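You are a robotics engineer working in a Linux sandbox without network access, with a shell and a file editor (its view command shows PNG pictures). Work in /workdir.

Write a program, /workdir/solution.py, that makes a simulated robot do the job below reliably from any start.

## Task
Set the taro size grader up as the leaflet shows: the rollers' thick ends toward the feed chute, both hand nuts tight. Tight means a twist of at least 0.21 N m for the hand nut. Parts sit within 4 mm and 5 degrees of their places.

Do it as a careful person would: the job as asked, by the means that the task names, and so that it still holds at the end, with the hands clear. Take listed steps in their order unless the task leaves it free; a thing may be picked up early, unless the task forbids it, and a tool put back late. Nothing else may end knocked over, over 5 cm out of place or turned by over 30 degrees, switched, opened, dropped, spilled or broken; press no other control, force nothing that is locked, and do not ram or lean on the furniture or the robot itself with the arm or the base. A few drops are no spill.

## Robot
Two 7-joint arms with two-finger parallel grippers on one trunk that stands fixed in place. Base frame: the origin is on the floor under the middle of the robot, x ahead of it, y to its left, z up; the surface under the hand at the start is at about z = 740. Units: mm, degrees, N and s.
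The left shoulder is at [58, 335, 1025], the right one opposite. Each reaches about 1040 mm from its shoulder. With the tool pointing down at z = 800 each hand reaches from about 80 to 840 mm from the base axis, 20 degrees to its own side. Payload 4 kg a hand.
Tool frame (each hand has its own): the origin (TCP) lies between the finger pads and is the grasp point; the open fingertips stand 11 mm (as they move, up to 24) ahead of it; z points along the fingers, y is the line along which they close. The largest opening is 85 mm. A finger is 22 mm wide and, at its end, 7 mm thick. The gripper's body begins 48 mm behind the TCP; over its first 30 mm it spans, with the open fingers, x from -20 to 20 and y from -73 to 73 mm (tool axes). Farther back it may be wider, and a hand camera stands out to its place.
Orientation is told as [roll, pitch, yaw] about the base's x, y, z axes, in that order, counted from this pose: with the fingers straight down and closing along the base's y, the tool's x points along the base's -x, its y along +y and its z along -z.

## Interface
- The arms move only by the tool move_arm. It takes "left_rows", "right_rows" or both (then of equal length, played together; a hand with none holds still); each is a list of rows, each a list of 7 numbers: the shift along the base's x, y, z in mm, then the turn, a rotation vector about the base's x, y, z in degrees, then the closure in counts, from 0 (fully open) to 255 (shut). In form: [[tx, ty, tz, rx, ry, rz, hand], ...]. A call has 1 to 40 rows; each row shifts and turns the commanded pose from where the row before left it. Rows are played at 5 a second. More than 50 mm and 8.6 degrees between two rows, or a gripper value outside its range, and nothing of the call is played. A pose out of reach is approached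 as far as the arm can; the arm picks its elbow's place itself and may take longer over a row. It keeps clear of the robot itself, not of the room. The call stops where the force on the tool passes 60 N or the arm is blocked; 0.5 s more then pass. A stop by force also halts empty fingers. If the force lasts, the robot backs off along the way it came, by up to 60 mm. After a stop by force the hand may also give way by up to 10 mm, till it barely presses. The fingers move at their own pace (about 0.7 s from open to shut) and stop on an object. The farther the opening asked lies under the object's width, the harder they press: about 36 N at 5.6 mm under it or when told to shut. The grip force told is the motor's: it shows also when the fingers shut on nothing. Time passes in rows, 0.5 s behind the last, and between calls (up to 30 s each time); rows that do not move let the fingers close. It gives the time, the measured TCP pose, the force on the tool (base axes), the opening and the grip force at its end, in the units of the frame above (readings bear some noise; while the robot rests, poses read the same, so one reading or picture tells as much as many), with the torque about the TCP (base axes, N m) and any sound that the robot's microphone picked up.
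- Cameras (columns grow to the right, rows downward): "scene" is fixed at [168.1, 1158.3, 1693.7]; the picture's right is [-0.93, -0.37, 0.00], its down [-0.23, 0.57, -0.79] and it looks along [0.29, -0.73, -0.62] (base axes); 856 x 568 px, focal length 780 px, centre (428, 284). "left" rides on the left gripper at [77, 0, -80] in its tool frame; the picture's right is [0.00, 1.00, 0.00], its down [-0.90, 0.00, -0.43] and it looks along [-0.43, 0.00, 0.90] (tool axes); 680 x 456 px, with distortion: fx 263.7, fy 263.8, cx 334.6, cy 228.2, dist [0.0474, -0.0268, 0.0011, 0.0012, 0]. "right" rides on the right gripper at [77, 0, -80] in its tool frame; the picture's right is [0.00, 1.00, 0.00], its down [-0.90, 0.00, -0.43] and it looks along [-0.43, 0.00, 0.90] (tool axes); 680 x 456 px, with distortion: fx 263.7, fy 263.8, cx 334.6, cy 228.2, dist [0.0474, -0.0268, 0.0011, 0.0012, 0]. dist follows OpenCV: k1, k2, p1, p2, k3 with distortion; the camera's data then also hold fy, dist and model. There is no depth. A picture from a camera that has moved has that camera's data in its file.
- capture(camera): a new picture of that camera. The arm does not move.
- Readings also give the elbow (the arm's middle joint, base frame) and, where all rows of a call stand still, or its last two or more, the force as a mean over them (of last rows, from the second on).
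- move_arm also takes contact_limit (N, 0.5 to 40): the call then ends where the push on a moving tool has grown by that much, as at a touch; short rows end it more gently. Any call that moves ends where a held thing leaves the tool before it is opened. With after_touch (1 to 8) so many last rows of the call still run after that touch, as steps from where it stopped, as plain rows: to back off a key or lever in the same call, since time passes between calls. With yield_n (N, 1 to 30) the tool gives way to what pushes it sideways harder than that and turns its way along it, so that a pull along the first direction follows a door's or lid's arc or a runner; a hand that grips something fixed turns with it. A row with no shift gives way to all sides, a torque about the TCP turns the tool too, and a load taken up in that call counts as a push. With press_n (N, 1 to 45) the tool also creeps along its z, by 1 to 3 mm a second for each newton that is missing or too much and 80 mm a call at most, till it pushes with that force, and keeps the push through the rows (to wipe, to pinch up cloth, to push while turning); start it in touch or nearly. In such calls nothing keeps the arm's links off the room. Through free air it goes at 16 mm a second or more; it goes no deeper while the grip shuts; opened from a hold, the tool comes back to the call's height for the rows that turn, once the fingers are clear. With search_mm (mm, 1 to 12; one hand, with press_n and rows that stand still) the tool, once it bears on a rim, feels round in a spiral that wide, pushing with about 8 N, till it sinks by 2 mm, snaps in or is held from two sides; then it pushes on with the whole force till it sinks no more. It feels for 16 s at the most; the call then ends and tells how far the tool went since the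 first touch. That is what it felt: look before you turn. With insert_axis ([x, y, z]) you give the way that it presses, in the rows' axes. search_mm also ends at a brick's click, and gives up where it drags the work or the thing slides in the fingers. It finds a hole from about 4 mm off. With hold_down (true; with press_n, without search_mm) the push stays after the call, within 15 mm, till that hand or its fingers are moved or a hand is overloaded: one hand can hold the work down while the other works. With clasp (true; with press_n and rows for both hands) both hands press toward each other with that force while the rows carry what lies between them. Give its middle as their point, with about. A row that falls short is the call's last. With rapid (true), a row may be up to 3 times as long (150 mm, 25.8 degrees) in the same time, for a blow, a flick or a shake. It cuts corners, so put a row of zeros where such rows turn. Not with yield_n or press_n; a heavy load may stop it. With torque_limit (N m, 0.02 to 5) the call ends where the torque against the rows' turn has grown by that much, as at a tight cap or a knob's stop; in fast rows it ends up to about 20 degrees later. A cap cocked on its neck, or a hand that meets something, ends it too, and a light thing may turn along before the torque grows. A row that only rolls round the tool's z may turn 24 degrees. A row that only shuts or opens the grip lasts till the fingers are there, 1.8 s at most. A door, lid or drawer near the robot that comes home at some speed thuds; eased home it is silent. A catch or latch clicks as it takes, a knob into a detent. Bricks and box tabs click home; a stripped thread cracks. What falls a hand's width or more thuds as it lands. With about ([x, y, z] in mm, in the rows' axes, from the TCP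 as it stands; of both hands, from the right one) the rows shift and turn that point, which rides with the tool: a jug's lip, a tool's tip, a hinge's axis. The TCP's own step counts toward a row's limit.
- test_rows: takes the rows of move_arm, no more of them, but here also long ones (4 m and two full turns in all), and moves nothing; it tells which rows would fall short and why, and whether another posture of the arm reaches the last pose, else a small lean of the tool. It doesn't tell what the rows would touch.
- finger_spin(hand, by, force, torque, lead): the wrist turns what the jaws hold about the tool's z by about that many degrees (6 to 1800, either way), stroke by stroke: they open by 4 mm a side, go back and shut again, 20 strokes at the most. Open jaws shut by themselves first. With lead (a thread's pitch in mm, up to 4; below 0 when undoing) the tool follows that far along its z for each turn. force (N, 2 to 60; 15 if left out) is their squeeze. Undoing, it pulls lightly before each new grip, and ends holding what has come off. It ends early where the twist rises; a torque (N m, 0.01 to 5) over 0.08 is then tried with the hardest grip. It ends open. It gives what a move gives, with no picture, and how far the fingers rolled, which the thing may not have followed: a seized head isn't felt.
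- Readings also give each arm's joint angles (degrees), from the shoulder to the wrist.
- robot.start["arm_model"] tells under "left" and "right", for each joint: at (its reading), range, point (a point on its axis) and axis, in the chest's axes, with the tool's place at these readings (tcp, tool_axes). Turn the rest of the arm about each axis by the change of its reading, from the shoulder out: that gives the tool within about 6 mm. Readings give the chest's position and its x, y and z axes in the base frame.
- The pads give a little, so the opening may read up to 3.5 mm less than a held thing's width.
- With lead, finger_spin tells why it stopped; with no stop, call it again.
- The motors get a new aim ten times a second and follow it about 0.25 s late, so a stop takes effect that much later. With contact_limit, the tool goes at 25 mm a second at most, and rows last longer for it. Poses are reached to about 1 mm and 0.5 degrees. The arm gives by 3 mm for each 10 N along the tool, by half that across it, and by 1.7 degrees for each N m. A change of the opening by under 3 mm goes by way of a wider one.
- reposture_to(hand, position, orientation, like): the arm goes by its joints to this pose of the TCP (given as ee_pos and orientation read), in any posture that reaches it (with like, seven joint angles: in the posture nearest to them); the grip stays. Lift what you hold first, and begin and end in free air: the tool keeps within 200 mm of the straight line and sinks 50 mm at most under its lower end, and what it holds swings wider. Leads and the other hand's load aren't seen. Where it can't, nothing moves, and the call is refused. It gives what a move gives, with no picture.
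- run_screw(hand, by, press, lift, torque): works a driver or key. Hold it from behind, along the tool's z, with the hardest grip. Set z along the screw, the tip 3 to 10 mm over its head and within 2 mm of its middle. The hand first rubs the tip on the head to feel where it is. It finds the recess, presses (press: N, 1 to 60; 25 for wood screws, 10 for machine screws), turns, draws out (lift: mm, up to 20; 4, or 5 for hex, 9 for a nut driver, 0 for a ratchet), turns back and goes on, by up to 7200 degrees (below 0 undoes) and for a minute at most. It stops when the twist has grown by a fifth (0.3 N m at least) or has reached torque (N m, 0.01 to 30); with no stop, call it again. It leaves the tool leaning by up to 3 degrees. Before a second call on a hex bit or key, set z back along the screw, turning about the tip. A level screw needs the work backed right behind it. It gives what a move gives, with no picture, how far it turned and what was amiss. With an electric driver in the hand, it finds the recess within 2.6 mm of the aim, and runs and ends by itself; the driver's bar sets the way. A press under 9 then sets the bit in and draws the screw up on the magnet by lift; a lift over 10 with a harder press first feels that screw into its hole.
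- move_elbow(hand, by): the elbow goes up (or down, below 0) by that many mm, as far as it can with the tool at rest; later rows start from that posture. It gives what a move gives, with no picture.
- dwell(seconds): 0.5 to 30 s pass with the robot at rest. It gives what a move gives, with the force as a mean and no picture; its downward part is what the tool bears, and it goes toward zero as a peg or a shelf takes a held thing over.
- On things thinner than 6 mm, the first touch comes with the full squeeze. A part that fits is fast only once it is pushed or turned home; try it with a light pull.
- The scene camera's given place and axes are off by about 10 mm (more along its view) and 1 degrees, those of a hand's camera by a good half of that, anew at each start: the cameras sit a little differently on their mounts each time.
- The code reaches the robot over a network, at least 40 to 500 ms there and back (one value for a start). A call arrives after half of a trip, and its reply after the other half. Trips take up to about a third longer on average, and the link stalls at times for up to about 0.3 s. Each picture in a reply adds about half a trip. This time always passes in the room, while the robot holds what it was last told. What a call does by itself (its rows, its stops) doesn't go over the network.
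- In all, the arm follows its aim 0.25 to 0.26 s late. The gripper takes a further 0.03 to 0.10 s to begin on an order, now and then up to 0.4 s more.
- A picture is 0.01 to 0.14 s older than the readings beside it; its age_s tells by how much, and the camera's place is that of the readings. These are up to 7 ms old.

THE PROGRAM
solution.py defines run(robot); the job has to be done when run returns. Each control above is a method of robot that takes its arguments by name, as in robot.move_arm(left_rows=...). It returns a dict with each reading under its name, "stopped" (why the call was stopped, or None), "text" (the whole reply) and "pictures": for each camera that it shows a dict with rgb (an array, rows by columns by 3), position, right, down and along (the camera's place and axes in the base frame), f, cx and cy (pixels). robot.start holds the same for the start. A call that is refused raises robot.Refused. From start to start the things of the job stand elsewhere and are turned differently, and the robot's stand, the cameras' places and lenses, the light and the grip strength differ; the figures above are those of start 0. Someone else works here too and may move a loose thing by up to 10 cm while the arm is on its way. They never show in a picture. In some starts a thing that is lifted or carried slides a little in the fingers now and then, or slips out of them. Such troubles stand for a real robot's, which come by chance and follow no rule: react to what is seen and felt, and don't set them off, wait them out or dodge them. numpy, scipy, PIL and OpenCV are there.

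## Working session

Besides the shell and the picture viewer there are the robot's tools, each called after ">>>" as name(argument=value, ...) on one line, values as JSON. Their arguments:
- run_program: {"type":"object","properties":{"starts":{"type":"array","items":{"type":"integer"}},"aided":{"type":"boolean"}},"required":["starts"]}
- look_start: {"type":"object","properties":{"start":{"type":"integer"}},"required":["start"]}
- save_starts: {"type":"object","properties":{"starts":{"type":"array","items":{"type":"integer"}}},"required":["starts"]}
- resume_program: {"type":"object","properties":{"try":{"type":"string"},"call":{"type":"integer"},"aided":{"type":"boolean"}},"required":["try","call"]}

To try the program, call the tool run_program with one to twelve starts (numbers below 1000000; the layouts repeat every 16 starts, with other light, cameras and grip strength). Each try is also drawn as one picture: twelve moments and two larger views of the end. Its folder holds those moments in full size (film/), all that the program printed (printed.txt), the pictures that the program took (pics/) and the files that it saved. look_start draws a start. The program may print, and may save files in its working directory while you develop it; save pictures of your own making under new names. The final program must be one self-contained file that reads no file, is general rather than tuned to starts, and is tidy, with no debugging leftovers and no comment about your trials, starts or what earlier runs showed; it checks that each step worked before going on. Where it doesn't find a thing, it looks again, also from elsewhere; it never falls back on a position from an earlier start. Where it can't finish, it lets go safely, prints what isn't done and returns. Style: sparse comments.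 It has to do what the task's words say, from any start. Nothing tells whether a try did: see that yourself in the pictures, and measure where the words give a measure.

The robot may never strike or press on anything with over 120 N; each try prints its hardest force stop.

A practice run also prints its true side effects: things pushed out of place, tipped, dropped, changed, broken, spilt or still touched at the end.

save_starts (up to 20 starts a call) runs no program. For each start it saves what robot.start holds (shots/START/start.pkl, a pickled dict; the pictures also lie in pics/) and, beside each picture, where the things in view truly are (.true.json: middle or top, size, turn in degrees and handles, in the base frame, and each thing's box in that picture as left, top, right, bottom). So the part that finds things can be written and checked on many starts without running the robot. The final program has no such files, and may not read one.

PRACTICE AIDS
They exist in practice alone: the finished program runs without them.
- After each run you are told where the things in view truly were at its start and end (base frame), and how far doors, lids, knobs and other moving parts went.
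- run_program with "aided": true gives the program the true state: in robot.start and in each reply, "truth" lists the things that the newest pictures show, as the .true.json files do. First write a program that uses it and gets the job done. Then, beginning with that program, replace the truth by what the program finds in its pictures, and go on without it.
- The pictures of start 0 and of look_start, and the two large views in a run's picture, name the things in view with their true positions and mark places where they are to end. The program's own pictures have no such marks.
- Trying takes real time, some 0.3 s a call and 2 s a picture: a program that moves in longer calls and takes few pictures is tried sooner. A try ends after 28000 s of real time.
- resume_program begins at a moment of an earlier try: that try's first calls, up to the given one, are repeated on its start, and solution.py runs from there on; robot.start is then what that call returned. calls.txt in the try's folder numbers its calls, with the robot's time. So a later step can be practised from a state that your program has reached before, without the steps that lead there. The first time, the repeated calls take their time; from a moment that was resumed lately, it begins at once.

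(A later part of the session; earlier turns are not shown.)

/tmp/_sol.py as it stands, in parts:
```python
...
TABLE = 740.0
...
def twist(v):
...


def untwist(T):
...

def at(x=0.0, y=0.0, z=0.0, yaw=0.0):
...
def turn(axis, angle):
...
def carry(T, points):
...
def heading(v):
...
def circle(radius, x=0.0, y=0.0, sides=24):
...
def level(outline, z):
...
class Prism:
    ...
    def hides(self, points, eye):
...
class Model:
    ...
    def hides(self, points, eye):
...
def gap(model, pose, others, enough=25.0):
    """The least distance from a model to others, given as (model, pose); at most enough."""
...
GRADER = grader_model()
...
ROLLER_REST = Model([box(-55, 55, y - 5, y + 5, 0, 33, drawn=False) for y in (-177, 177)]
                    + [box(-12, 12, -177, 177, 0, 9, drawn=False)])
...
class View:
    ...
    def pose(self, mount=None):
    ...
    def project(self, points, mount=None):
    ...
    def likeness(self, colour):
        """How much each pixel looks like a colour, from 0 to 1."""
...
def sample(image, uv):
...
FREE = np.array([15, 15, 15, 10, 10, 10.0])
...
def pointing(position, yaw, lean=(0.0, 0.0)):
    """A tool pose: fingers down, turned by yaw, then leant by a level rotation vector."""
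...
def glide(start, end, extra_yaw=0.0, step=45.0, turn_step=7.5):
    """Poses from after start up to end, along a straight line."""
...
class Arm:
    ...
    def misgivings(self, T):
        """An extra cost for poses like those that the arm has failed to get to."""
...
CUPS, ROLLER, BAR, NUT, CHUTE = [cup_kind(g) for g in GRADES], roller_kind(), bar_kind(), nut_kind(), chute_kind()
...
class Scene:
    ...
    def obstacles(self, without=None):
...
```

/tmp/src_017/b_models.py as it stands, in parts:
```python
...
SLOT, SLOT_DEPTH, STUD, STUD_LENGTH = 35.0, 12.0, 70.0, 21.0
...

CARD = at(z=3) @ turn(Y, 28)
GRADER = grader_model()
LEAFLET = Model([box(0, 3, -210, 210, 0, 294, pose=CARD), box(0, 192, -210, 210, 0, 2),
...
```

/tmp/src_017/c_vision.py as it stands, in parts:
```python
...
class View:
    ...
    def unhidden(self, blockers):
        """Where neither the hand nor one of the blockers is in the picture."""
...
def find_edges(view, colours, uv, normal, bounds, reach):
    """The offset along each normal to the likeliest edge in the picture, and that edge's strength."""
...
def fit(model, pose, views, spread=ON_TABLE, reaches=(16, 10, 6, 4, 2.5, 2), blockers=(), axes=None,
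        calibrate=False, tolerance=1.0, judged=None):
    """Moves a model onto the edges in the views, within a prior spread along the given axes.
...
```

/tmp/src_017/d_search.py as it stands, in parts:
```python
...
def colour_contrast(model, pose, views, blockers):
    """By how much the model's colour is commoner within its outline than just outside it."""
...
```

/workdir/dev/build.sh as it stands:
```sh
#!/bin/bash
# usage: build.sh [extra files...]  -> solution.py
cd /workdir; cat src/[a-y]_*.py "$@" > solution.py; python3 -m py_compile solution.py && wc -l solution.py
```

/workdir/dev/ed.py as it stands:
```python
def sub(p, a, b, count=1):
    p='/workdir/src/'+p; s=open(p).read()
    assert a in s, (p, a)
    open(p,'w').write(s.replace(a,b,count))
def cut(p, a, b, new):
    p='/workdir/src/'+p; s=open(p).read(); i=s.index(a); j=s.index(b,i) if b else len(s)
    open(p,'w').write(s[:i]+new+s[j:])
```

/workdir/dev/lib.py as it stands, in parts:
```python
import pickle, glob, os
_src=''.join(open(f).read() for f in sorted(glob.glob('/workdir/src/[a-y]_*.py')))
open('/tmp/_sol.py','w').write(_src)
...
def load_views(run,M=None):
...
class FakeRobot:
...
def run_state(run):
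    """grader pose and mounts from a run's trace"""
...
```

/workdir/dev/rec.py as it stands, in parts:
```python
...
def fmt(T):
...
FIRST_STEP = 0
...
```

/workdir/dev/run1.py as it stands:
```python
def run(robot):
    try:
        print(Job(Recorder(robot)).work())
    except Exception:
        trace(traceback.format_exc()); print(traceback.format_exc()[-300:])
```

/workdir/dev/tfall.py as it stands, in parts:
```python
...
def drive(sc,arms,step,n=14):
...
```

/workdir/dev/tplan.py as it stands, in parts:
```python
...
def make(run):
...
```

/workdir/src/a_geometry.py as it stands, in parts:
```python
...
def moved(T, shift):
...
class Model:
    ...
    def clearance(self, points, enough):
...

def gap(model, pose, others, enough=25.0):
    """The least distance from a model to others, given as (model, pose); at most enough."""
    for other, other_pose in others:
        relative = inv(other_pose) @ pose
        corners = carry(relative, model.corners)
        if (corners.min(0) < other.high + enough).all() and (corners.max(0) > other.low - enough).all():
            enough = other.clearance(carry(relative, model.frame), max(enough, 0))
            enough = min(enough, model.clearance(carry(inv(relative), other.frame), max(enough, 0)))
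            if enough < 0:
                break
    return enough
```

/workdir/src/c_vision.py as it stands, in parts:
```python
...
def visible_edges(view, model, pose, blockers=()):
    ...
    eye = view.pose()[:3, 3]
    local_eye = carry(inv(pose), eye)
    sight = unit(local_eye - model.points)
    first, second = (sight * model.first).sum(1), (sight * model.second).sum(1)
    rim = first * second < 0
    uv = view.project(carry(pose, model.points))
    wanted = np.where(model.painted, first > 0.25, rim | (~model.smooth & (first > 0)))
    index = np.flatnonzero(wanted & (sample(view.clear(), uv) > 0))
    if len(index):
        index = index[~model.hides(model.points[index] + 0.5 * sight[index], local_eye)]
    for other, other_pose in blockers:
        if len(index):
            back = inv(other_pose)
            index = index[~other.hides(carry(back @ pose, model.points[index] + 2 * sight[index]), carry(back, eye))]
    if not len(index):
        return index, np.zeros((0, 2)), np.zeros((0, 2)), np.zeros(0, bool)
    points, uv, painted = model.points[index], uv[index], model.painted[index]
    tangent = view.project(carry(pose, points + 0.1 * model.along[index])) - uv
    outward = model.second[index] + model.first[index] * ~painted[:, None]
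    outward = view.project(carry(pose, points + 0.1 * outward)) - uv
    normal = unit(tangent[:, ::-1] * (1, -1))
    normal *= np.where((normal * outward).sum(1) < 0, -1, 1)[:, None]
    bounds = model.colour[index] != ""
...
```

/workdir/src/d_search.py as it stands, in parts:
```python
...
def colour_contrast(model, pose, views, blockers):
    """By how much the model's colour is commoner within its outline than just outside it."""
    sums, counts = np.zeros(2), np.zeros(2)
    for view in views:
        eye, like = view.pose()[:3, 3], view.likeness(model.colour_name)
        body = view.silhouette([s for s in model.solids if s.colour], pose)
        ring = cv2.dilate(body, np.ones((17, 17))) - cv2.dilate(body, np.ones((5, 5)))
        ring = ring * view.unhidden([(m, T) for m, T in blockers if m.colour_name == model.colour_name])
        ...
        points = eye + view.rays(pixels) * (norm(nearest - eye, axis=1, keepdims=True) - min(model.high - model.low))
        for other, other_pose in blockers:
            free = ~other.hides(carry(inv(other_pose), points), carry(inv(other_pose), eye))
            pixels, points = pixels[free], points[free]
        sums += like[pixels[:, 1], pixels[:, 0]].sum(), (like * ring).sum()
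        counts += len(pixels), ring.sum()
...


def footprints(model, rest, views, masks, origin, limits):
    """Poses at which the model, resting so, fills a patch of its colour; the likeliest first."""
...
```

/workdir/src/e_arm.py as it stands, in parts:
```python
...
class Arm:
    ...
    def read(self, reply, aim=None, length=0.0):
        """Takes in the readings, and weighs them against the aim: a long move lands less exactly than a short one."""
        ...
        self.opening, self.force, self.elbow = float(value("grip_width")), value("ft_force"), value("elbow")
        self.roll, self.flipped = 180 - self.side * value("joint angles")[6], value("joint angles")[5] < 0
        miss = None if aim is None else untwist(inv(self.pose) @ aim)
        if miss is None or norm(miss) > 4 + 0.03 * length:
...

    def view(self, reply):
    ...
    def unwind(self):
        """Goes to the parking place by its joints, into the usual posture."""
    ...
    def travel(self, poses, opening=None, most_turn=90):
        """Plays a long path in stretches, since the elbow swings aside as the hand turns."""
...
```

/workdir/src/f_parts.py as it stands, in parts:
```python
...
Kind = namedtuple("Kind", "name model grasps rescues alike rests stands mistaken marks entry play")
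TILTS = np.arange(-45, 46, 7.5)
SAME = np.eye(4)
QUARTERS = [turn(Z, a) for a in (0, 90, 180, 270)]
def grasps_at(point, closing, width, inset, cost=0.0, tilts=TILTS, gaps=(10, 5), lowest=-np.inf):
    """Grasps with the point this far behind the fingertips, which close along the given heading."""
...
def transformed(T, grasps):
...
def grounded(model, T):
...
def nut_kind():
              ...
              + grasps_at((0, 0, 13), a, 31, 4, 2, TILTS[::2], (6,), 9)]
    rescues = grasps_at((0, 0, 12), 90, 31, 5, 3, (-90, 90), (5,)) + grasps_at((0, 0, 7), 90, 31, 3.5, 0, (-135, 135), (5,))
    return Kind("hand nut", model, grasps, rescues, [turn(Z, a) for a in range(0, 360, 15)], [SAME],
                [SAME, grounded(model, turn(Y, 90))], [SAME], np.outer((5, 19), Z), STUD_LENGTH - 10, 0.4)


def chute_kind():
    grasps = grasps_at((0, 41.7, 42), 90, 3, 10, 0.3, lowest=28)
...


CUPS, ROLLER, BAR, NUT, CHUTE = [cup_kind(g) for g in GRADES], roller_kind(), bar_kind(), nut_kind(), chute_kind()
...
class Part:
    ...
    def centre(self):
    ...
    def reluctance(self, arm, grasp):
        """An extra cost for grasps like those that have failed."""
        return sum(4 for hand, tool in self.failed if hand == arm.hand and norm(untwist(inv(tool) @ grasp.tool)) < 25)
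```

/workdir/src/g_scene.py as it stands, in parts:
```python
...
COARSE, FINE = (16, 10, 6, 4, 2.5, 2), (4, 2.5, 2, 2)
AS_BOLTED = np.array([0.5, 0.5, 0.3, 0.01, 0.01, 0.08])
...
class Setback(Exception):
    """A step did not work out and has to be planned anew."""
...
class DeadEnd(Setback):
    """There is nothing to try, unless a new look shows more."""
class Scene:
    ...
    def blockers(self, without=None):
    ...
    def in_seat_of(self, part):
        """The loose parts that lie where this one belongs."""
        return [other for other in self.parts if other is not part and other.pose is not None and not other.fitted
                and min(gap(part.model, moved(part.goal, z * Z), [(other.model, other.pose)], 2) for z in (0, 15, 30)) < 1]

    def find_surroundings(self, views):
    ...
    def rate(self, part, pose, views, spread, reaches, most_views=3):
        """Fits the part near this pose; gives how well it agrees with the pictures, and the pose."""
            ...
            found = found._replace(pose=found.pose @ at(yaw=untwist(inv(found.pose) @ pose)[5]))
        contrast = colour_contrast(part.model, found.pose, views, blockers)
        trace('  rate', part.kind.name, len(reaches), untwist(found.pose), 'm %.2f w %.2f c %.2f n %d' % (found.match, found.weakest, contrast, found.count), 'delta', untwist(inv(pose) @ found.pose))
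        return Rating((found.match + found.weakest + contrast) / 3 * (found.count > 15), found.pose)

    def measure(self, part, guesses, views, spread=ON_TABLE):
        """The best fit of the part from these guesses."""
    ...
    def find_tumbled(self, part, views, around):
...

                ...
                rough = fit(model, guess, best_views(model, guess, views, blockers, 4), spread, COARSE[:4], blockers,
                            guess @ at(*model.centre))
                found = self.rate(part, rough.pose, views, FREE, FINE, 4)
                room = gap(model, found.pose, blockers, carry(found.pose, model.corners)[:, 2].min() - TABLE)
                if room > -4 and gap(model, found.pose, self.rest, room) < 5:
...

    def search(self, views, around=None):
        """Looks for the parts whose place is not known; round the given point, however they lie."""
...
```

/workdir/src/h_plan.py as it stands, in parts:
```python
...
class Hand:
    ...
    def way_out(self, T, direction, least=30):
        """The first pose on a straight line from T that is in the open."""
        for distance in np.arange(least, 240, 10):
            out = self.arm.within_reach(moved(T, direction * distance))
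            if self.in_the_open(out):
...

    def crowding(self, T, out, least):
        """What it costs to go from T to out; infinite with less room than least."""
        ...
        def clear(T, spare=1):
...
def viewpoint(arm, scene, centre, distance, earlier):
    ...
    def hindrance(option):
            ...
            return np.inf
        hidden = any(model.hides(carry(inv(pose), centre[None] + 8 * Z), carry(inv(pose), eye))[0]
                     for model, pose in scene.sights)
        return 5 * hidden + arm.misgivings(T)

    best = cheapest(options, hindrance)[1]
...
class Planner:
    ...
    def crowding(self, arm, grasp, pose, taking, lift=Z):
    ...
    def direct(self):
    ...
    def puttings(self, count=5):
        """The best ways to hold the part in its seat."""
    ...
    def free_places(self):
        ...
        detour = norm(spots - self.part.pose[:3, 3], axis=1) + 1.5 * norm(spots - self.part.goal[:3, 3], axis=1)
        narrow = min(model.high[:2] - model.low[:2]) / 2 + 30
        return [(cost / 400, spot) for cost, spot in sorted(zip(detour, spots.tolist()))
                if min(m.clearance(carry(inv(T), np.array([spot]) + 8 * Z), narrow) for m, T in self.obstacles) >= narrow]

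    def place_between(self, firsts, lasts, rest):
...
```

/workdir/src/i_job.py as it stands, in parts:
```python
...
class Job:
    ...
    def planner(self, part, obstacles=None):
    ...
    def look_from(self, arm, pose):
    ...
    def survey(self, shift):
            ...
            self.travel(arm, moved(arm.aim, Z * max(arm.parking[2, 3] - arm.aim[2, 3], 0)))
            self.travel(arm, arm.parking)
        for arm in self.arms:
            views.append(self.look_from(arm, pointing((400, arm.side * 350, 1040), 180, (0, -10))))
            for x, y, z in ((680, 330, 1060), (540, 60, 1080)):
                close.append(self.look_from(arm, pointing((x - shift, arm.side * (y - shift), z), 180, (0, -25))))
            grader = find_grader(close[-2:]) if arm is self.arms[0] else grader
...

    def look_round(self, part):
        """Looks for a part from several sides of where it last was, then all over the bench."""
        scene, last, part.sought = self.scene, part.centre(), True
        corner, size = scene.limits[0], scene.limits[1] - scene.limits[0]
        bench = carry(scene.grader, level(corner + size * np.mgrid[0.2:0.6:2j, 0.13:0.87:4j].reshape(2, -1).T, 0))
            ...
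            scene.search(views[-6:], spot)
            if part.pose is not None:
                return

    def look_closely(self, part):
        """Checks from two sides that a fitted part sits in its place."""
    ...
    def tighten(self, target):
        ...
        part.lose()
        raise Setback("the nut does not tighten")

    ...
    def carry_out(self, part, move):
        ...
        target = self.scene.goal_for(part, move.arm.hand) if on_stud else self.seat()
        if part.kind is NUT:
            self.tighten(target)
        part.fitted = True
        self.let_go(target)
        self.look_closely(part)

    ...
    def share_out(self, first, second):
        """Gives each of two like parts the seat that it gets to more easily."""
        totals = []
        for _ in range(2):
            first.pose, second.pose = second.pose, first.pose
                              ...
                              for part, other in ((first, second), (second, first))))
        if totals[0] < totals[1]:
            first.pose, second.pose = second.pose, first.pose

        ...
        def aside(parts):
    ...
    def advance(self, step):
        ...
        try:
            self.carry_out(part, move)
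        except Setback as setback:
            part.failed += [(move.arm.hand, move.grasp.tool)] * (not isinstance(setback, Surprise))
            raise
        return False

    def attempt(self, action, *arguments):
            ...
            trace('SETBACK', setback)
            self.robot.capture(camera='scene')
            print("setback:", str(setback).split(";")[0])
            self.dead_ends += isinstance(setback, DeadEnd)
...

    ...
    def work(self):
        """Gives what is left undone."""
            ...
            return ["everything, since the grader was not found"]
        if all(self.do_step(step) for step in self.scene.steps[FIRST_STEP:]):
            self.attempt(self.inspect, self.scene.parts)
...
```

View /tmp/a.png

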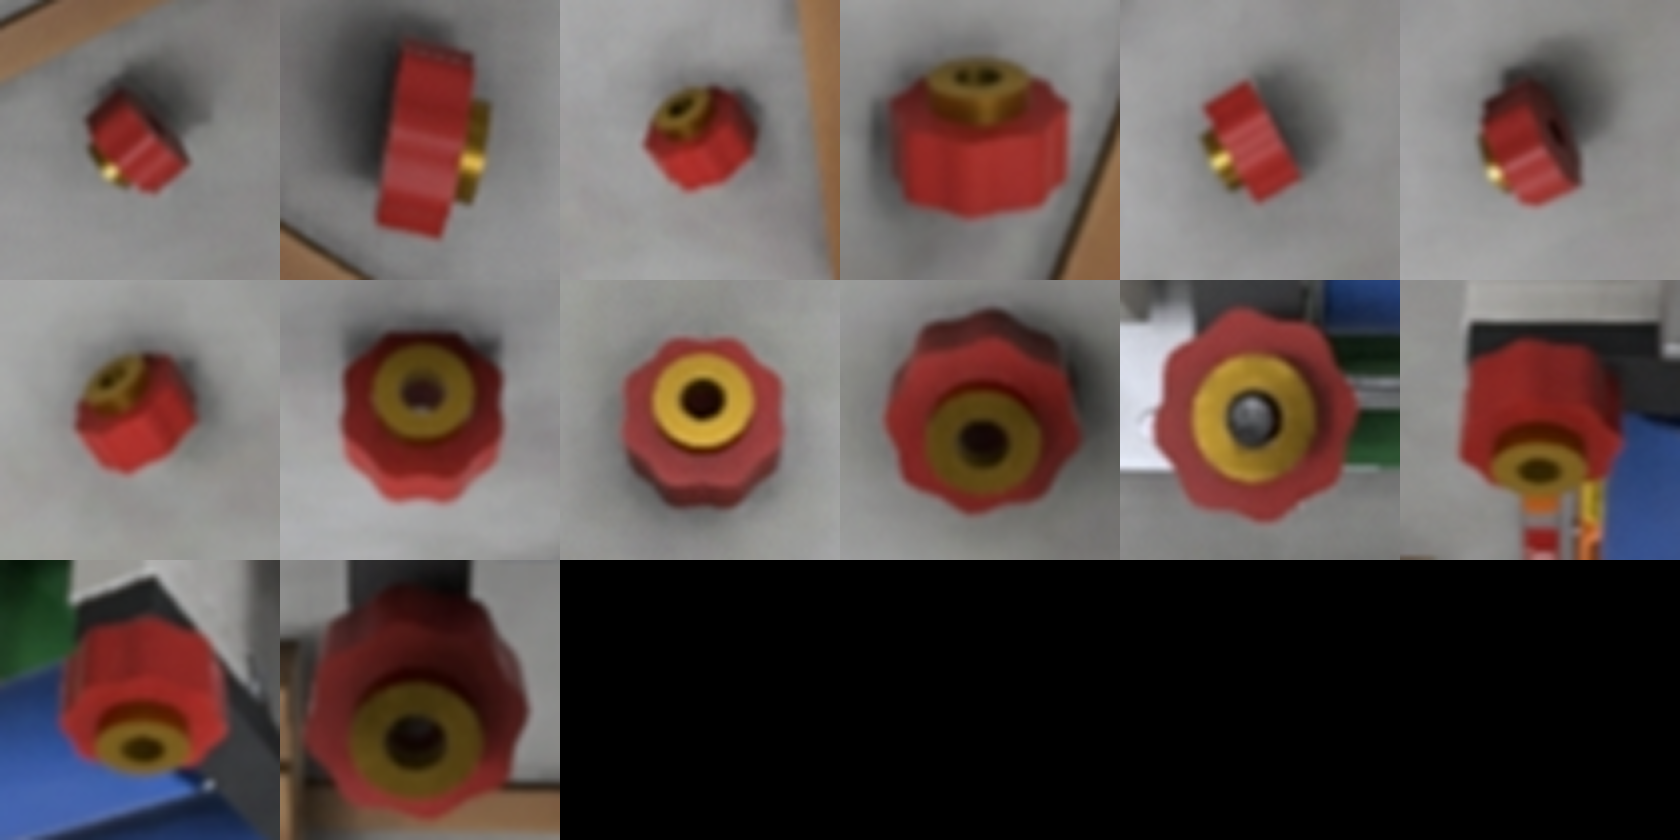

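```bash
cd /workdir; cp -r src /tmp/src_019; cat > /tmp/e.py <<'E'
exec(open('/workdir/dev/ed.py').read())
# 1
sub('h_plan.py','''        """The first pose on a straight line from T that is in the open."""
        for distance in np.arange(least, 240, 10):
''','''        """The first pose on a straight line from T that is in the open; nearer than least if there is no other."""
        for distance in dict.fromkeys([*range(least, 240, 10), *range(30, 240, 10)]):
''')
sub('f_parts.py','''        """An extra cost for grasps like those that have failed."""
        return sum(4 for hand, tool in self.failed if hand == arm.hand and norm(untwist(inv(tool) @ grasp.tool)) < 25)
''','''        """An extra cost for grasps like those that have failed; infinite after two failures at this very place."""
        places = [place for hand, tool, place in self.failed
                  if hand == arm.hand and norm(untwist(inv(tool) @ grasp.tool)) < 25]
        return 4 * len(places) if sum(norm(place - self.centre()) < 8 for place in places) < 2 else np.inf
''')
sub('i_job.py','''        try:
            self.carry_out(part, move)
        except Setback as setback:
            part.failed += [(move.arm.hand, move.grasp.tool)] * (not isinstance(setback, Surprise))
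            raise
''','''        record = (move.arm.hand, move.grasp.tool, part.centre())
        try:
            self.carry_out(part, move)
        except Setback as setback:
            if not isinstance(setback, Surprise):
                part.failed.append(record)
            raise
''')
# 2
sub('b_models.py','''CARD = at(z=3) @ turn(Y, 28)
''','''COLLAR = np.vstack([level(circle(6.8, sides=12), -0.3), level(circle(9.5, sides=12), 2)])
END_FOR_END = at(z=24) @ turn(X, 180)
CARD = at(z=3) @ turn(Y, 28)
''')
sub('f_parts.py','''    return Kind("hand nut", model, grasps, rescues, [turn(Z, a) for a in range(0, 360, 15)], [SAME],
                [SAME, grounded(model, turn(Y, 90))], [SAME], np.outer((5, 19), Z), STUD_LENGTH - 10, 0.4)
''','''    return Kind("hand nut", model, grasps, rescues, [turn(Z, a) for a in range(0, 360, 15)],
                [SAME, grounded(model, END_FOR_END)], [SAME, grounded(model, turn(Y, 90))], [SAME],
                np.outer((5, 19), Z), STUD_LENGTH - 10, 0.4)
''')
sub('d_search.py','''def footprints(''','''def wrong_way_round(nut, pose, views, blockers):
    """Whether a hand nut shows its brass collar at the other end than this pose has it."""
    def evidence(T, view):
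        points, eye = carry(T, COLLAR), view.pose()[:3, 3]
        hidden = [model.hides(carry(inv(at_), points), carry(inv(at_), eye)) for model, at_ in [(nut, T), *blockers]]
        uv = view.project(points[~np.any(hidden, axis=0)])
        return ((sample(view.likeness("yellow"), uv) - 0.3) * sample(view.clear(), uv)).sum() if len(uv) else 0

    return sum(evidence(pose @ END_FOR_END, view) - evidence(pose, view) for view in views) > 1


def footprints('''.replace('at_','place'))
sub('g_scene.py','''        if part.kind is NUT:
            found = found._replace(pose=found.pose @ at(yaw=untwist(inv(found.pose) @ pose)[5]))
        contrast = colour_contrast(part.model, found.pose, views, blockers)
''','''        contrast = colour_contrast(part.model, found.pose, views, blockers)
        if part.kind is NUT:
            found = found._replace(pose=found.pose @ at(yaw=untwist(inv(found.pose) @ pose)[5]))
            contrast -= 1.5 * wrong_way_round(part.model, found.pose, views, blockers)
''')
sub('g_scene.py','''                            guess @ at(*model.centre))
                found = self.rate(part, rough.pose, views, FREE, FINE, 4)
''','''                            guess @ at(*model.centre)).pose
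                if part.kind is NUT and wrong_way_round(model, rough, views, blockers):
                    rough = rough @ END_FOR_END
                found = self.rate(part, rough, views, FREE, FINE, 4)
''')
sub('i_job.py','raise Setback("the nut does not tighten")','raise DeadEnd("the nut does not tighten")')
# 3
sub('e_arm.py','''        self.roll, self.flipped = 180 - self.side * value("joint angles")[6], value("joint angles")[5] < 0
''','''        joints = value("joint angles")
        self.roll, self.flipped = 180 - self.side * joints[6], joints[5] < 0 or abs(joints[0]) > 115
''')
sub('i_job.py','''            self.travel(arm, arm.parking)
        for arm in self.arms:
''','''            self.travel(arm, arm.parking)
            if arm.flipped:
                arm.unwind()
        for arm in self.arms:
''')
E
python3 /tmp/e.py
cat > dev/tn1.py <<'E'
exec(open('/workdir/dev/lib.py').read())
run='runs/019_start51'
g,M=run_state(run)
V,M=load_views(run,M)
def ev(T,view,blockers=()):
    points, eye = carry(T, COLLAR), view.pose()[:3, 3]
    hidden = [model.hides(carry(inv(p), points), carry(inv(p), eye)) for model, p in [(NUT.model, T), *blockers]]
    uv = view.project(points[~np.any(hidden, axis=0)])
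    return (round(float(((sample(view.likeness("yellow"), uv) - 0.3) * sample(view.clear(), uv)).sum()),1),len(uv)) if len(uv) else 0
for ns,p in [((355,357,360),[476.22,141.5,754.39,-52.5,-77.84,-57.63]),((363,),[475.84,141.08,754.59,-86.95,43.34,70.74]),((380,382,384),[450.13,140.28,754.38,-68.97,68.42,70.03]),((386,),[450.53,139.67,754.78,-80,-46.58,-46.65]),((406,),[560.33,317.78,740,0,0,120]),((411,),[562.53,317.44,740,0,0,0]),((444,446,448),[624.58,204.87,870.07,0,-1.2,0])]:
    T=twist(np.array(p,float))
    print(ns,[ (ev(T,V[n]),ev(T@END_FOR_END,V[n])) for n in ns], wrong_way_round(NUT.model,T,[V[n] for n in ns],[]))
for ns,c in [((355,357,360),(472,152,755)),((380,382,384),(450,150,755)),((406,411),(561,317,750)),((444,446,448),(624,204,880))]:
    sc=Scene({'left':g,'right':g}); sc.limits=np.array([[-450,-700],[300,700.]])
    for p in sc.parts:
        if p is not sc.steps[3][0]: p.pose=p.goal if p.kind not in (NUT,CHUTE) else at(0,-900,740)
    sc.search([V[n] for n in ns],np.array(c,float))
    p=sc.steps[3][0]; print('FOUND',ns,None if p.pose is None else (p.pose[:3,3],p.pose[:3,2]))
E
OMP_NUM_THREADS=1 python3 dev/tn1.py | cut -c1-200 | grep -v "rate hand nut 4"
```

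```text
(355, 357, 360) [((-5.7, 19), (-0.2, 10)), ((-6.0, 20), (2.2, 14)), (0, (3.4, 19))] True
(363,) [(0, (4.0, 19))] True
(380, 382, 384) [((-4.8, 16), (0.4, 16)), ((-5.7, 19), (-1.2, 5)), (0, (4.3, 20))] True
(386,) [(0, (5.9, 21))] True
(406,) [(0, (5.4, 22))] True
(411,) [(0, (5.2, 21))] True
(444, 446, 448) [(0, (4.8, 24)), (0, (6.1, 19)), (0, (3.6, 19))] True
  rate hand nut 6 [471.99 150.67 740.     0.    -0.     0.09] m 0.46 w 0.39 c 0.58 n 300 delta [ 0.35  2.22  0.    0.   -0.    0.  ]
  rate hand nut 6 [470.19 146.92 759.   180.     0.14   0.  ] m 0.45 w 0.38 c -1.01 n 300 delta [-1.45  1.53 -0.   -0.    0.    0.  ]
FOUND (355, 357, 360) (array([468.36, 164.2 , 755.06]), array([ 0.33, -0.94, -0.03]))
  rate hand nut 6 [449.92 150.44 740.     0.     0.   -26.55] m 0.48 w 0.42 c 0.61 n 264 delta [2.48 0.15 0.   0.   0.   0.  ]
  rate hand nut 6 [450.06 150.66 759.   180.     0.14  -0.  ] m 0.43 w 0.40 c -0.92 n 264 delta [ 2.42 -2.24  0.   -0.   -0.    0.  ]
FOUND (380, 382, 384) (array([449.94, 164.06, 754.47]), array([ 0.01, -1.  ,  0.01]))
  rate hand nut 6 [560.72 317.25 740.    -0.     0.   -26.55] m 0.59 w 0.56 c -0.95 n 200 delta [-0.88  0.3  -0.   -0.    0.   -0.  ]
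  rate hand nut 6 [ 560.41  316.29  759.   -175.19   41.33    0.  ] m 0.93 w 0.89 c 0.60 n 196 delta [ 1.96 -0.64 -0.   -0.   -0.    0.  ]
FOUND (406, 411) (array([560.41, 316.29, 759.  ]), array([-0.,  0., -1.]))
  rate hand nut 6 [ 875.46  247.63  740.      0.      0.   -137.67] m 0.85 w 0.76 c 0.90 n 84 delta [-0.95 -2.57 -0.   -0.    0.   -0.  ]
FOUND (444, 446, 448) (array([875.46, 247.63, 740.  ]), array([ 0., -0.,  1.]))
```

```bash
cd /workdir; cat dev/tfall.py | head -60; cat dev/drop.py
```

```text
# offline: cups fallen in odd poses
import time,sys
exec(open('dev/tplan.py').read().split("if __name__")[0])
def trace(*a): pass
def drive(sc,arms,step,n=14):
    job=Job.__new__(Job); job.scene,job.arms=sc,arms; out=[]
    for _ in range(n):
        if all(p.fitted for p in step): out.append('DONE'); break
        try: part,move=job.next_move(step)
        except Setback as e: out.append('NOPLAN'); break
        for a in arms:
            if a is not move.arm: teleport(a,a.parking)
        msg=simulate(sc,part,move); part.fitted=move.target is part.goal
        k=[i for i,s in enumerate(part.kind.stands) if abs(s[2,:3]-move.target[2,:3]).max()<.01]
        out.append(part.kind.name[:3]+move.arm.hand[0].upper()+('' if part.fitted else '*%s'%k)+'w%d'%move.grasp.width+(' FAIL' if 'FAIL' in msg else ''))
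    return out
if __name__=='__main__':
  dice=np.random.default_rng(int(sys.argv[1]))
  for run in list(S)[int(sys.argv[1])%2::2]:
    for case in range(4):
        sc,arms=make(run); r=[p.pose for p in sc.parts if p.kind is ROLLER]; sc.rest=[(ROLLER_REST, at(*sum(r)[:2, 3] / 2, TABLE, heading(r[0][:, 0])))]
        step=sc.steps[0]; k=dice.integers(4); part=step[k]
        for p in step:
            if p is not part and dice.random()<.6: p.pose=p.goal; p.fitted=True
        if case==3: st=3; part.pose=moved(part.goal,(0,0,0))@part.kind.stands[3]
        else:
          st=case+1
          for _ in range(200):
            s=dice.random(); c=(1-s)*part.pose[:2,3]+s*part.goal[:2,3]+dice.normal(size=2)*50
            T=at(*c,TABLE,dice.uniform(0,360))@part.kind.stands[st]
            if gap(part.model,T,sc.obstacles(part),5)>2: part.pose=T; break
        t=time.time(); c=part.centre().round(); out=drive(sc,arms,step)
        print(run.split('start')[1],case,part.kind.name,c,' '.join(out),'cpu %.0f'%(time.time()-t),flush=True)
DROPS = dict(cup=0.5, roller=1, bar=1, nut=1, chute=1)
class TestJob(Job):
    """Lets parts fall on purpose, to practise the recovery."""
    def __init__(s, robot):
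        super().__init__(robot); s.count = {}; s.dice = np.random.default_rng(int(abs(robot.start['left_ee_pos'][0]) * 10))
    def travel(s, arm, goal, opening=None):
        part = s.held
        if part and arm is s.busy and id(part) not in s.count:
            s.count[id(part)] = 1
            if s.dice.random() < DROPS[part.kind.name.split()[-1]]:
                poses = s.hand(arm).route(goal); k = int(s.dice.integers(1, len(poses) + 1))
                check(arm.travel(poses[:max(k - 3, 0)], None, 45))
                tail = poses[max(k - 3, 0):k]
                arm.play(tail, opening=s.grasp.width + 25, rest=2); arm.play([], opening=0, rest=3)
                trace('DROP', part.kind.name, k, len(poses), fmt(arm.pose))
                s.robot.capture(camera='scene')
                trace('   truth', [(t['centre'], t['yaw'], t['tilt']) for t in s.robot.last.get('truth', []) if part.kind.name.split()[0] in t['name']])
                raise Setback('let fall')
        return super().travel(arm, goal, opening)
    def do_step(s, step):
        ok = super().do_step(step); trace('STEP', step[0].kind.name, ok); return True
    def look_round(s, part):
        super().look_round(part)
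        trace('FOUND', part.kind.name, None if part.pose is None else (part.centre(), part.pose[2, :3], part.lies_flat()))
def run(robot):
    try:
        print(TestJob(Recorder(robot)).work())
    except Exception:
        trace(traceback.format_exc()); print(traceback.format_exc()[-300:])
```

```bash
cd /workdir; cat > dev/tnut.py <<'E'
# offline: nuts upside down
import time,sys
exec(open('dev/tfall.py').read().split("if __name__=='__main__':\n  dice")[0])
dice=np.random.default_rng(int(sys.argv[1]))
for run in list(S)[int(sys.argv[1])%2::2][:5]:
    for case in range(3):
        sc,arms=make(run); r=[p.pose for p in sc.parts if p.kind is ROLLER]; sc.rest=[(ROLLER_REST, at(*sum(r)[:2, 3] / 2, TABLE, heading(r[0][:, 0])))]
        for st in sc.steps[:3]:
            for p in st: p.pose=p.goal; p.fitted=True
        step=sc.steps[3]; part=step[dice.integers(2)]
        if case==2: part.pose=part.goal@NUT.rests[1]
        else:
          for _ in range(200):
            s=dice.random(); c=(1-s)*part.pose[:2,3]+s*part.goal[:2,3]+dice.normal(size=2)*50
            T=at(*c,TABLE,dice.uniform(0,360))@(NUT.rests[1] if case==0 else NUT.stands[1])
            if gap(part.model,T,sc.obstacles(part),5)>2: part.pose=T; break
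        t=time.time(); c=part.centre().round(); out=drive(sc,arms,step)
        print(run.split('start')[1],case,part.kind.name,c,' '.join(out),'cpu %.0f'%(time.time()-t),flush=True)
E
(OMP_NUM_THREADS=1 timeout 550 python3 dev/tnut.py 0 > /tmp/o0 2>&1 &  OMP_NUM_THREADS=1 timeout 550 python3 dev/tnut.py 1 > /tmp/o1 2>&1; wait); cat /tmp/o0 /tmp/o1 | cut -c1-200
```

```text
10 0 hand nut [589. 201. 750.] hanLw31 NOPLAN cpu 12
10 1 hand nut [590. -79. 755.] hanL*[1]w31 hanR*[0]w31 hanLw31 hanRw31 DONE cpu 57
10 2 hand nut [ 624. -254.  885.] hanR*[1]w31 hanR*[0]w31 hanLw31 hanRw31 DONE cpu 69
15 0 hand nut [ 684. -298.  750.] hanLw31 hanR*[1]w31 hanR*[0]w31 hanRw31 DONE cpu 51
15 1 hand nut [447.   6. 755.] hanR*[1]w31 hanR*[0]w31 hanLw31 hanRw31 DONE cpu 47
15 2 hand nut [ 624. -254.  885.] hanR*[1]w31 hanR*[0]w31 hanLw31 hanRw31 DONE cpu 46
2 0 hand nut [573. 271. 750.] hanLw31 hanL*[1]w31 hanL*[0]w31 hanRw31 DONE cpu 32
2 1 hand nut [401. 344. 755.] hanL*[1]w31 hanL*[0]w31 hanLw31 hanRw31 DONE cpu 50
2 2 hand nut [625. 204. 885.] hanL*[1]w31 hanL*[0]w31 hanLw31 hanRw31 DONE cpu 49
5 0 hand nut [621. 377. 750.] hanRw31 hanL*[1]w31 hanL*[0]w31 hanLw31 DONE cpu 40
5 1 hand nut [573. 215. 755.] hanR*[1]w31 hanL*[0]w31 hanLw31 hanRw31 DONE cpu 49
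14 0 hand nut [659. 422. 750.] hanL*[1]w31 hanL*[0]w31 hanLw31 NOPLAN cpu 68
14 1 hand nut [816.  90. 755.] hanLw31 NOPLAN cpu 18
14 2 hand nut [624. 204. 885.] hanL*[1]w31 hanL*[0]w31 hanRw31 NOPLAN cpu 74
17 0 hand nut [802.  43. 750.] hanL*[0]w31 hanLw31 NOPLAN cpu 37
17 1 hand nut [805. 403. 755.] hanL*[1]w31 hanL*[0]w31 hanLw31 hanL*[0]w31 hanRw31 DONE cpu 72
17 2 hand nut [ 624. -153.  885.] hanR*[1]w31 hanR*[0]w31 hanRw31 hanL*[0]w31 hanLw31 DONE cpu 70
3 0 hand nut [809. 248. 750.] hanLw31 NOPLAN cpu 11
3 1 hand nut [580. 226. 755.] hanLw31 NOPLAN cpu 14
3 2 hand nut [623. 204. 885.] hanL*[1]w31 hanL*[0]w31 hanLw31 hanRw31 DONE cpu 54
7 0 hand nut [ 413. -112.  750.] hanL*[0]w31 hanLw31 hanR*[1]w31 hanR*[0]w31 hanRw31 DONE cpu 94
```

```bash
cd /workdir; cat > /tmp/e.py <<'E'
exec(open('/workdir/dev/ed.py').read())
cut('f_parts.py','''    rescues = grasps_at((0, 0, 12), 90, 31, 5, 3, (-90, 90)''','def chute_kind','''    on_side, inverted = grounded(model, turn(Y, 90)), grounded(model, END_FOR_END)
    rescues = (grasps_at((0, 0, 12), 90, 31, 5, 3, (-90, 90), (5,))
               + grasps_at((0, 0, 7), 90, 31, 3.5, 0, (-135, 135), (5,))
               + transformed(inv(inverted), grasps_at((0, 0, 8), 90, 31, 4, 3, TILTS[2:-2:2], (5,), 3))
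               + transformed(inv(on_side), grasps_at((9.5, 0, 15), 0, 19, 4, 3, TILTS[2:-2:2], (5,))))
    return Kind("hand nut", model, grasps, rescues, [turn(Z, a) for a in range(0, 360, 15)], [SAME, inverted],
                [SAME, on_side, inverted], [SAME], np.outer((5, 19), Z), STUD_LENGTH - 10, 0.4)


''')
E
python3 /tmp/e.py
python3 - <<'E'
s=open('/workdir/dev/tnut.py').read()
s=s.replace("        if case==2:","        other=[p for p in step if p is not part][0]; other.pose=other.goal; other.fitted=True\n        if case==2:")
open('/workdir/dev/tnut.py','w').write(s)
E
(OMP_NUM_THREADS=1 timeout 560 python3 dev/tnut.py 0 > /tmp/o0 2>&1 &  OMP_NUM_THREADS=1 timeout 560 python3 dev/tnut.py 1 > /tmp/o1 2>&1; wait); cat /tmp/o0 /tmp/o1 | cut -c1-200
```

```text
10 0 hand nut [589. 201. 750.] hanL*[2]w31 hanR*[1]w31 hanR*[0]w31 hanRw31 DONE cpu 49
10 1 hand nut [590. -79. 755.] hanL*[1]w19 hanR*[0]w31 hanRw31 DONE cpu 37
10 2 hand nut [ 624. -254.  885.] hanR*[1]w31 hanR*[0]w31 hanRw31 DONE cpu 36
15 0 hand nut [ 684. -298.  750.] hanR*[1]w31 hanR*[0]w31 hanRw31 DONE cpu 34
15 1 hand nut [447.   6. 755.] hanR*[1]w19 hanR*[0]w31 hanRw31 DONE cpu 29
15 2 hand nut [ 624. -254.  885.] hanR*[1]w31 hanR*[0]w31 hanRw31 DONE cpu 33
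2 0 hand nut [573. 271. 750.] hanL*[1]w31 hanL*[0]w31 hanRw31 DONE cpu 27
2 1 hand nut [401. 344. 755.] hanL*[1]w19 hanL*[0]w31 hanLw31 DONE cpu 24
2 2 hand nut [625. 204. 885.] hanL*[1]w31 hanL*[0]w31 hanLw31 DONE cpu 24
5 0 hand nut [621. 377. 750.] hanL*[1]w31 hanL*[0]w31 hanLw31 DONE cpu 26
5 1 hand nut [573. 215. 755.] hanL*[1]w19 hanL*[0]w31 hanLw31 DONE cpu 24
5 2 hand nut [ 624. -153.  885.] hanR*[1]w31 hanR*[0]w31 hanRw31 DONE cpu 27
14 0 hand nut [659. 422. 750.] hanL*[1]w31 hanL*[0]w31 hanLw31 DONE cpu 34
14 1 hand nut [816.  90. 755.] NOPLAN cpu 2
14 2 hand nut [624. 204. 885.] hanL*[1]w31 hanL*[0]w31 hanLw31 DONE cpu 31
17 0 hand nut [802.  43. 750.] NOPLAN cpu 3
17 1 hand nut [805. 403. 755.] hanL*[1]w19 hanL*[0]w31 hanLw31 DONE cpu 33
17 2 hand nut [ 624. -153.  885.] hanR*[1]w31 hanR*[0]w31 hanRw31 DONE cpu 39
3 0 hand nut [809. 248. 750.] NOPLAN cpu 2
3 1 hand nut [580. 226. 755.] NOPLAN cpu 3
3 2 hand nut [623. 204. 885.] hanL*[1]w31 hanL*[0]w31 hanLw31 DONE cpu 24
7 0 hand nut [ 413. -112.  750.] hanR*[1]w31 hanR*[0]w31 hanRw31 DONE cpu 33
7 1 hand nut [570. 221. 755.] hanL*[1]w19 hanL*[0]w31 hanLw31 DONE cpu 31
7 2 hand nut [624. 104. 885.] hanL*[1]w31 hanL*[0]w31 hanLw31 DONE cpu 27
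```

```bash
cd /workdir; cat > /tmp/e.py <<'E'
exec(open('/workdir/dev/ed.py').read())
sub('f_parts.py','grasps_at((9.5, 0, 15), 0, 19, 4, 3,','grasps_at((9.5, 0, 15), 0, 19, 4, 6,')
sub('i_job.py','''        scene, last, part.sought = self.scene, part.centre(), True
''','''        scene, last = self.scene, part.centre()
''')
sub('i_job.py','''            if part.pose is not None:
                return

    def look_closely''','''            part.sought = part.pose is None
            if part.pose is not None:
                return

    def look_closely''')
E
python3 /tmp/e.py
cat > dev/final.py <<'E'
import glob,re,sys
s=''.join(open(f).read() for f in sorted(glob.glob('/workdir/src/[a-y]_*.py')))
s=re.sub(r'(?m)^ *(if best is not fast: )?trace\(.*\n','',s)
s=s.replace("            self.robot.capture(camera='scene')\n",'').replace('[FIRST_STEP:]','')
assert 'trace' not in s and 'fmt(' not in s and 'robot.last' not in s
open(sys.argv[1] if len(sys.argv)>1 else '/workdir/solution.py','w').write(s)
compile(s,'s','exec'); print(len(s.split('\n')),'lines')
E
python3 dev/final.py /tmp/final.py; awk 'length>120{print FILENAME": "FNR": "length}' /tmp/final.py | wc -l; awk 'length>120{print FNR": "$0}' /tmp/final.py; python3 -m pyflakes /tmp/final.py 2>&1 | head; dev/build.sh dev/rec.py dev/run1.py
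```

```text
2040 lines
16
369:         ahead = homography[2, 0] * np.arange(size[0]) + homography[2, 1] * np.arange(size[1])[:, None] > -homography[2, 2]
534:                 offset, strength = find_edges(view, model.colour[index], uv, normal, bounds, round(2 * reach * zoom) / 2)
557:     support = [rows.T @ rows + np.diag(9 / (prior if judged is None else judged) ** 2) for rows in (slope[matched], slope)]
663:         hidden = [model.hides(carry(inv(place), points), carry(inv(place), eye)) for model, place in [(nut, T), *blockers]]
1039:     rescues = [g for y in (48, 28, 66) for g in grasps_at((0, y, 0), 0, 32, 12, 3 + abs(y - 48) / 4, TILTS[2:-2:2], (5,))]
1049:                [skewed(g, a) for g in grasps_at((x, 0, 0), 90, 18, 0, 0, TILTS[2:-2:2], (5,), 2) for a in (-14, -7, 7, 14)]
1177:                 and min(gap(part.model, moved(part.goal, z * Z), [(other.model, other.pose)], 2) for z in (0, 15, 30)) < 1]
1257:         found = fit(GRADER, self.graders[hand], [view], AS_BOLTED, (3, 2, 2), self.blockers()[1:], at(*part.goal[:3, 3]))
1280:         for guess in footprints(model, rest, views, [view.unhidden(blockers) for view in views], self.grader, self.limits):
1451:             blocked = [k for k, T in enumerate(poses) if not clear(T) or not clear(glide(poses[max(k - 1, 0)], T, step=16)[0])]
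1510:                     self.known[key] = (empty.crowding(tool, back, least) + shut.crowding(moved(tool, 4 * lift), up, 1) / 4
1592:                 if min(m.clearance(carry(inv(T), np.array([spot]) + 8 * Z), narrow) for m, T in self.obstacles) >= narrow]
1727:                 close.append(self.look_from(arm, grader @ pointing((-50, arm.side * y, 225), 180 + arm.side * yaw, (0, -lean))))
1730:         own = {arm.hand: fit(GRADER, grader, [v for v in close if v.mount is arm.mount], reaches=(2.5, 2, 2), calibrate=True)
1943:             totals.append(sum(min(self.planner(part).direct()[0], 30) + 100 * (norm((part.pose - other.goal)[:3, 3]) < 40)
1969:             yield from aside(part for part in group if part in fallen or part in ready and self.planner(part).puttings(1))
python3.13: No module named pyflakes
2092 solution.py
```

```bash
cd /workdir; cat > /tmp/e.py <<'E'
exec(open('/workdir/dev/ed.py').read())
sub('c_vision.py','''        ahead = homography[2, 0] * np.arange(size[0]) + homography[2, 1] * np.arange(size[1])[:, None] > -homography[2, 2]
''','''        a, b, c = homography[2]
        ahead = a * np.arange(size[0]) + b * np.arange(size[1])[:, None] + c > 0
''')
sub('c_vision.py','''                offset, strength = find_edges(view, model.colour[index], uv, normal, bounds, round(2 * reach * zoom) / 2)
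''','''                pixels = round(2 * reach * zoom) / 2
                offset, strength = find_edges(view, model.colour[index], uv, normal, bounds, pixels)
''')
sub('c_vision.py','''    support = [rows.T @ rows + np.diag(9 / (prior if judged is None else judged) ** 2) for rows in (slope[matched], slope)]
''','''    given = np.diag(9 / (prior if judged is None else judged) ** 2)
    support = [rows.T @ rows + given for rows in (slope[matched], slope)]
''')
sub('d_search.py','''        hidden = [model.hides(carry(inv(place), points), carry(inv(place), eye)) for model, place in [(nut, T), *blockers]]
        uv = view.project(points[~np.any(hidden, axis=0)])
''','''        uv = view.project(points[~hidden([(nut, T), *blockers], points, eye)])
''')
sub('a_geometry.py','''def gap(model, pose, others, enough=25.0):''','''def hidden(blockers, points, eye):
    """Which points the eye does not see for the blockers, given as (model, pose)."""
    covered = np.zeros(len(points), bool)
    for model, pose in blockers:
        covered[~covered] = model.hides(carry(inv(pose), points[~covered]), carry(inv(pose), eye))
    return covered


def gap(model, pose, others, enough=25.0):''')
sub('c_vision.py','''    if len(index):
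        index = index[~model.hides(model.points[index] + 0.5 * sight[index], local_eye)]
    for other, other_pose in blockers:
        if len(index):
            back = inv(other_pose)
            index = index[~other.hides(carry(back @ pose, model.points[index] + 2 * sight[index]), carry(back, eye))]
''','''    index = index[~model.hides(model.points[index] + 0.5 * sight[index], local_eye)]
    index = index[~hidden(blockers, carry(pose, model.points[index] + 2 * sight[index]), eye)]
''')
sub('d_search.py','''        for other, other_pose in blockers:
            free = ~other.hides(carry(inv(other_pose), points), carry(inv(other_pose), eye))
            pixels, points = pixels[free], points[free]
''','''        pixels = pixels[~hidden(blockers, points, eye)]
''')
sub('h_plan.py','''        hidden = any(model.hides(carry(inv(pose), centre[None] + 8 * Z), carry(inv(pose), eye))[0]
                     for model, pose in scene.sights)
        return 5 * hidden + arm.misgivings(T)
''','''        return 5 * hidden(scene.sights, centre[None] + 8 * Z, eye)[0] + arm.misgivings(T)
''')
sub('f_parts.py','''    rescues = [g for y in (48, 28, 66) for g in grasps_at((0, y, 0), 0, 32, 12, 3 + abs(y - 48) / 4, TILTS[2:-2:2], (5,))]
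''','''    rescues = [g for y in (48, 28, 66) for g in grasps_at((0, y, 0), 0, 32, 12, 3 + abs(y - 48) / 4, FEW_TILTS, (5,))]
''')
sub('f_parts.py','TILTS = np.arange(-45, 46, 7.5)\n','TILTS, FEW_TILTS = np.arange(-45, 46, 7.5), np.arange(-30, 31, 15)\n')
sub('f_parts.py','TILTS[2:-2:2]','FEW_TILTS',99)
sub('g_scene.py','''        return [other for other in self.parts if other is not part and other.pose is not None and not other.fitted
                and min(gap(part.model, moved(part.goal, z * Z), [(other.model, other.pose)], 2) for z in (0, 15, 30)) < 1]
''','''        loose = [other for other in self.parts if other is not part and other.pose is not None and not other.fitted]
        way_in = [(part.model, moved(part.goal, z * Z)) for z in (0, 15, 30)]
        return [other for other in loose if gap(other.model, other.pose, way_in, 2) < 1]
''')
sub('g_scene.py','''        found = fit(GRADER, self.graders[hand], [view], AS_BOLTED, (3, 2, 2), self.blockers()[1:], at(*part.goal[:3, 3]))
''','''        axes = at(*part.goal[:3, 3])
        found = fit(GRADER, self.graders[hand], [view], AS_BOLTED, (3, 2, 2), self.blockers()[1:], axes)
''')
sub('g_scene.py','''        for guess in footprints(model, rest, views, [view.unhidden(blockers) for view in views], self.grader, self.limits):
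''','''        masks = [view.unhidden(blockers) for view in views]
        for guess in footprints(model, rest, views, masks, self.grader, self.limits):
''')
sub('h_plan.py','''            blocked = [k for k, T in enumerate(poses) if not clear(T) or not clear(glide(poses[max(k - 1, 0)], T, step=16)[0])]
''','''            blocked = [k for k, T in enumerate(poses)
                       if not clear(T) or not clear(glide(poses[max(k - 1, 0)], T, step=16)[0])]
''')
sub('h_plan.py','''                    self.known[key] = (empty.crowding(tool, back, least) + shut.crowding(moved(tool, 4 * lift), up, 1) / 4
''','''                    self.known[key] = (empty.crowding(tool, back, least)
                                       + shut.crowding(moved(tool, 4 * lift), up, 1) / 4
''')
sub('h_plan.py','''        narrow = min(model.high[:2] - model.low[:2]) / 2 + 30
        return [(cost / 400, spot) for cost, spot in sorted(zip(detour, spots.tolist()))
                if min(m.clearance(carry(inv(T), np.array([spot]) + 8 * Z), narrow) for m, T in self.obstacles) >= narrow]
''','''        room = min(model.high[:2] - model.low[:2]) / 2 + 30
        return [(cost / 400, spot) for cost, spot in sorted(zip(detour, spots.tolist()))
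                if min(m.clearance(carry(inv(T), np.array([spot]) + 8 * Z), room) for m, T in self.obstacles) >= room]
''')
sub('i_job.py','''                close.append(self.look_from(arm, grader @ pointing((-50, arm.side * y, 225), 180 + arm.side * yaw, (0, -lean))))
''','''                over = pointing((-50, arm.side * y, 225), 180 + arm.side * yaw, (0, -lean))
                close.append(self.look_from(arm, grader @ over))
''')
sub('i_job.py','''        own = {arm.hand: fit(GRADER, grader, [v for v in close if v.mount is arm.mount], reaches=(2.5, 2, 2), calibrate=True)
               for arm in self.arms}
''','''        own = {arm.hand: fit(GRADER, grader, [view for view in close if view.mount is arm.mount],
                             reaches=(2.5, 2, 2), calibrate=True) for arm in self.arms}
''')
cut('i_job.py','''        totals = []
        for _ in range(2):''','''        if totals[0] < totals[1]''','''        def effort(part, other):
            return min(self.planner(part).direct()[0], 30) + 100 * (norm((part.pose - other.goal)[:3, 3]) < 40)

        totals = []
        for _ in range(2):
            first.pose, second.pose = second.pose, first.pose
            totals.append(effort(first, second) + effort(second, first))
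''')
sub('i_job.py','''            yield from aside(part for part in group if part in fallen or part in ready and self.planner(part).puttings(1))
''','''            yield from aside(p for p in group if p in fallen or p in ready and self.planner(p).puttings(1))
''')
E
python3 /tmp/e.py; python3 dev/final.py /tmp/final.py; awk 'length>120{print FNR": "$0}' /tmp/final.py
cat > dev/tre.py <<'E'
import sys,time
exec(open('/workdir/dev/lib.py').read())
FIRST_STEP=0
def fmt(T): return ''
def trace(*a):
    if a[0] in('PLAN','SETBACK','VERIFY'): print(R.n,*a,flush=True)
R=FakeRobot(sys.argv[1])
t=time.time()
try: print(Job(R).work())
except Exception as e:
    import traceback; traceback.print_exc()
print(R.n,len(R.log),time.time()-t)
E
(OMP_NUM_THREADS=1 timeout 570 python3 dev/tre.py runs/019_start48 > /tmp/o0 2>&1 &  OMP_NUM_THREADS=1 timeout 570 python3 dev/tre.py runs/019_start63 > /tmp/o1 2>&1; wait); tail -n 40 /tmp/o0 /tmp/o1 | cut -c1-200
```

```text
2050 lines
==> /tmp/o0 <==
49 PLAN red cup right seat  ->  22
79 VERIFY red cup 0.77 1.5
79 PLAN orange cup right seat  ->  22
103 VERIFY orange cup 0.87 1.1
103 PLAN yellow cup right seat  ->  22
141 VERIFY yellow cup 0.91 1.4
141 PLAN green cup right seat  ->  22
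172 VERIFY green cup 0.77 1.1
178 PLAN roller left seat  ->  52
205 VERIFY roller 0.93 1.3
205 PLAN roller left seat  ->  52
236 VERIFY roller 0.88 0.8
244 PLAN keeper bar left seat  ->  34
265 VERIFY keeper bar 0.74 0.8
265 PLAN keeper bar left seat  ->  34
295 VERIFY keeper bar 0.82 0.4
304 PLAN hand nut left seat  ->  47
337 VERIFY hand nut 0.93 1.1
337 PLAN hand nut right seat  ->  47
373 VERIFY hand nut 0.88 0.6
379 PLAN feed chute left seat  ->  23
401 VERIFY feed chute 0.71 0.6
[]
417 418 254.20385265350342

==> /tmp/o1 <==
48 PLAN red cup right seat  ->  22
79 VERIFY red cup 0.81 1.4
79 PLAN orange cup right seat  ->  22
109 VERIFY orange cup 0.87 1.0
109 PLAN yellow cup right seat  ->  22
118 SETBACK stopped in row 19 (right hand): the held thing left the tool; the commanded pose is now the measured one
setback: stopped in row 19 (right hand): the held thing left the tool
132 PLAN yellow cup right seat  ->  22
157 VERIFY yellow cup 0.97 0.9
157 PLAN green cup right seat  ->  22
182 VERIFY green cup 0.76 1.3
191 PLAN roller right seat  ->  52
222 VERIFY roller 0.88 1.7
222 PLAN roller right seat  ->  52
241 VERIFY roller 0.87 0.9
250 PLAN keeper bar left seat  ->  34
277 VERIFY keeper bar 0.69 0.9
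277 PLAN keeper bar right seat  ->  34
312 VERIFY keeper bar 0.68 0.8
324 PLAN hand nut left seat  ->  47
357 VERIFY hand nut 0.92 0.8
357 PLAN hand nut right seat  ->  47
396 VERIFY hand nut 0.92 0.9
406 PLAN feed chute left stage  ->  23
423 PLAN feed chute left seat  ->  23
433 SETBACK stopped in row 13 (left hand): the held thing left the tool; the commanded pose is now the measured one
setback: stopped in row 13 (left hand): the held thing left the tool
443 PLAN feed chute left seat  ->  23
467 VERIFY feed chute 0.66 0.8
[]
480 481 250.35756182670593
```

```bash
cd /workdir; dev/build.sh dev/rec.py dev/run1.py; cp -r src /tmp/src_020
```

```text
2102 solution.py
```

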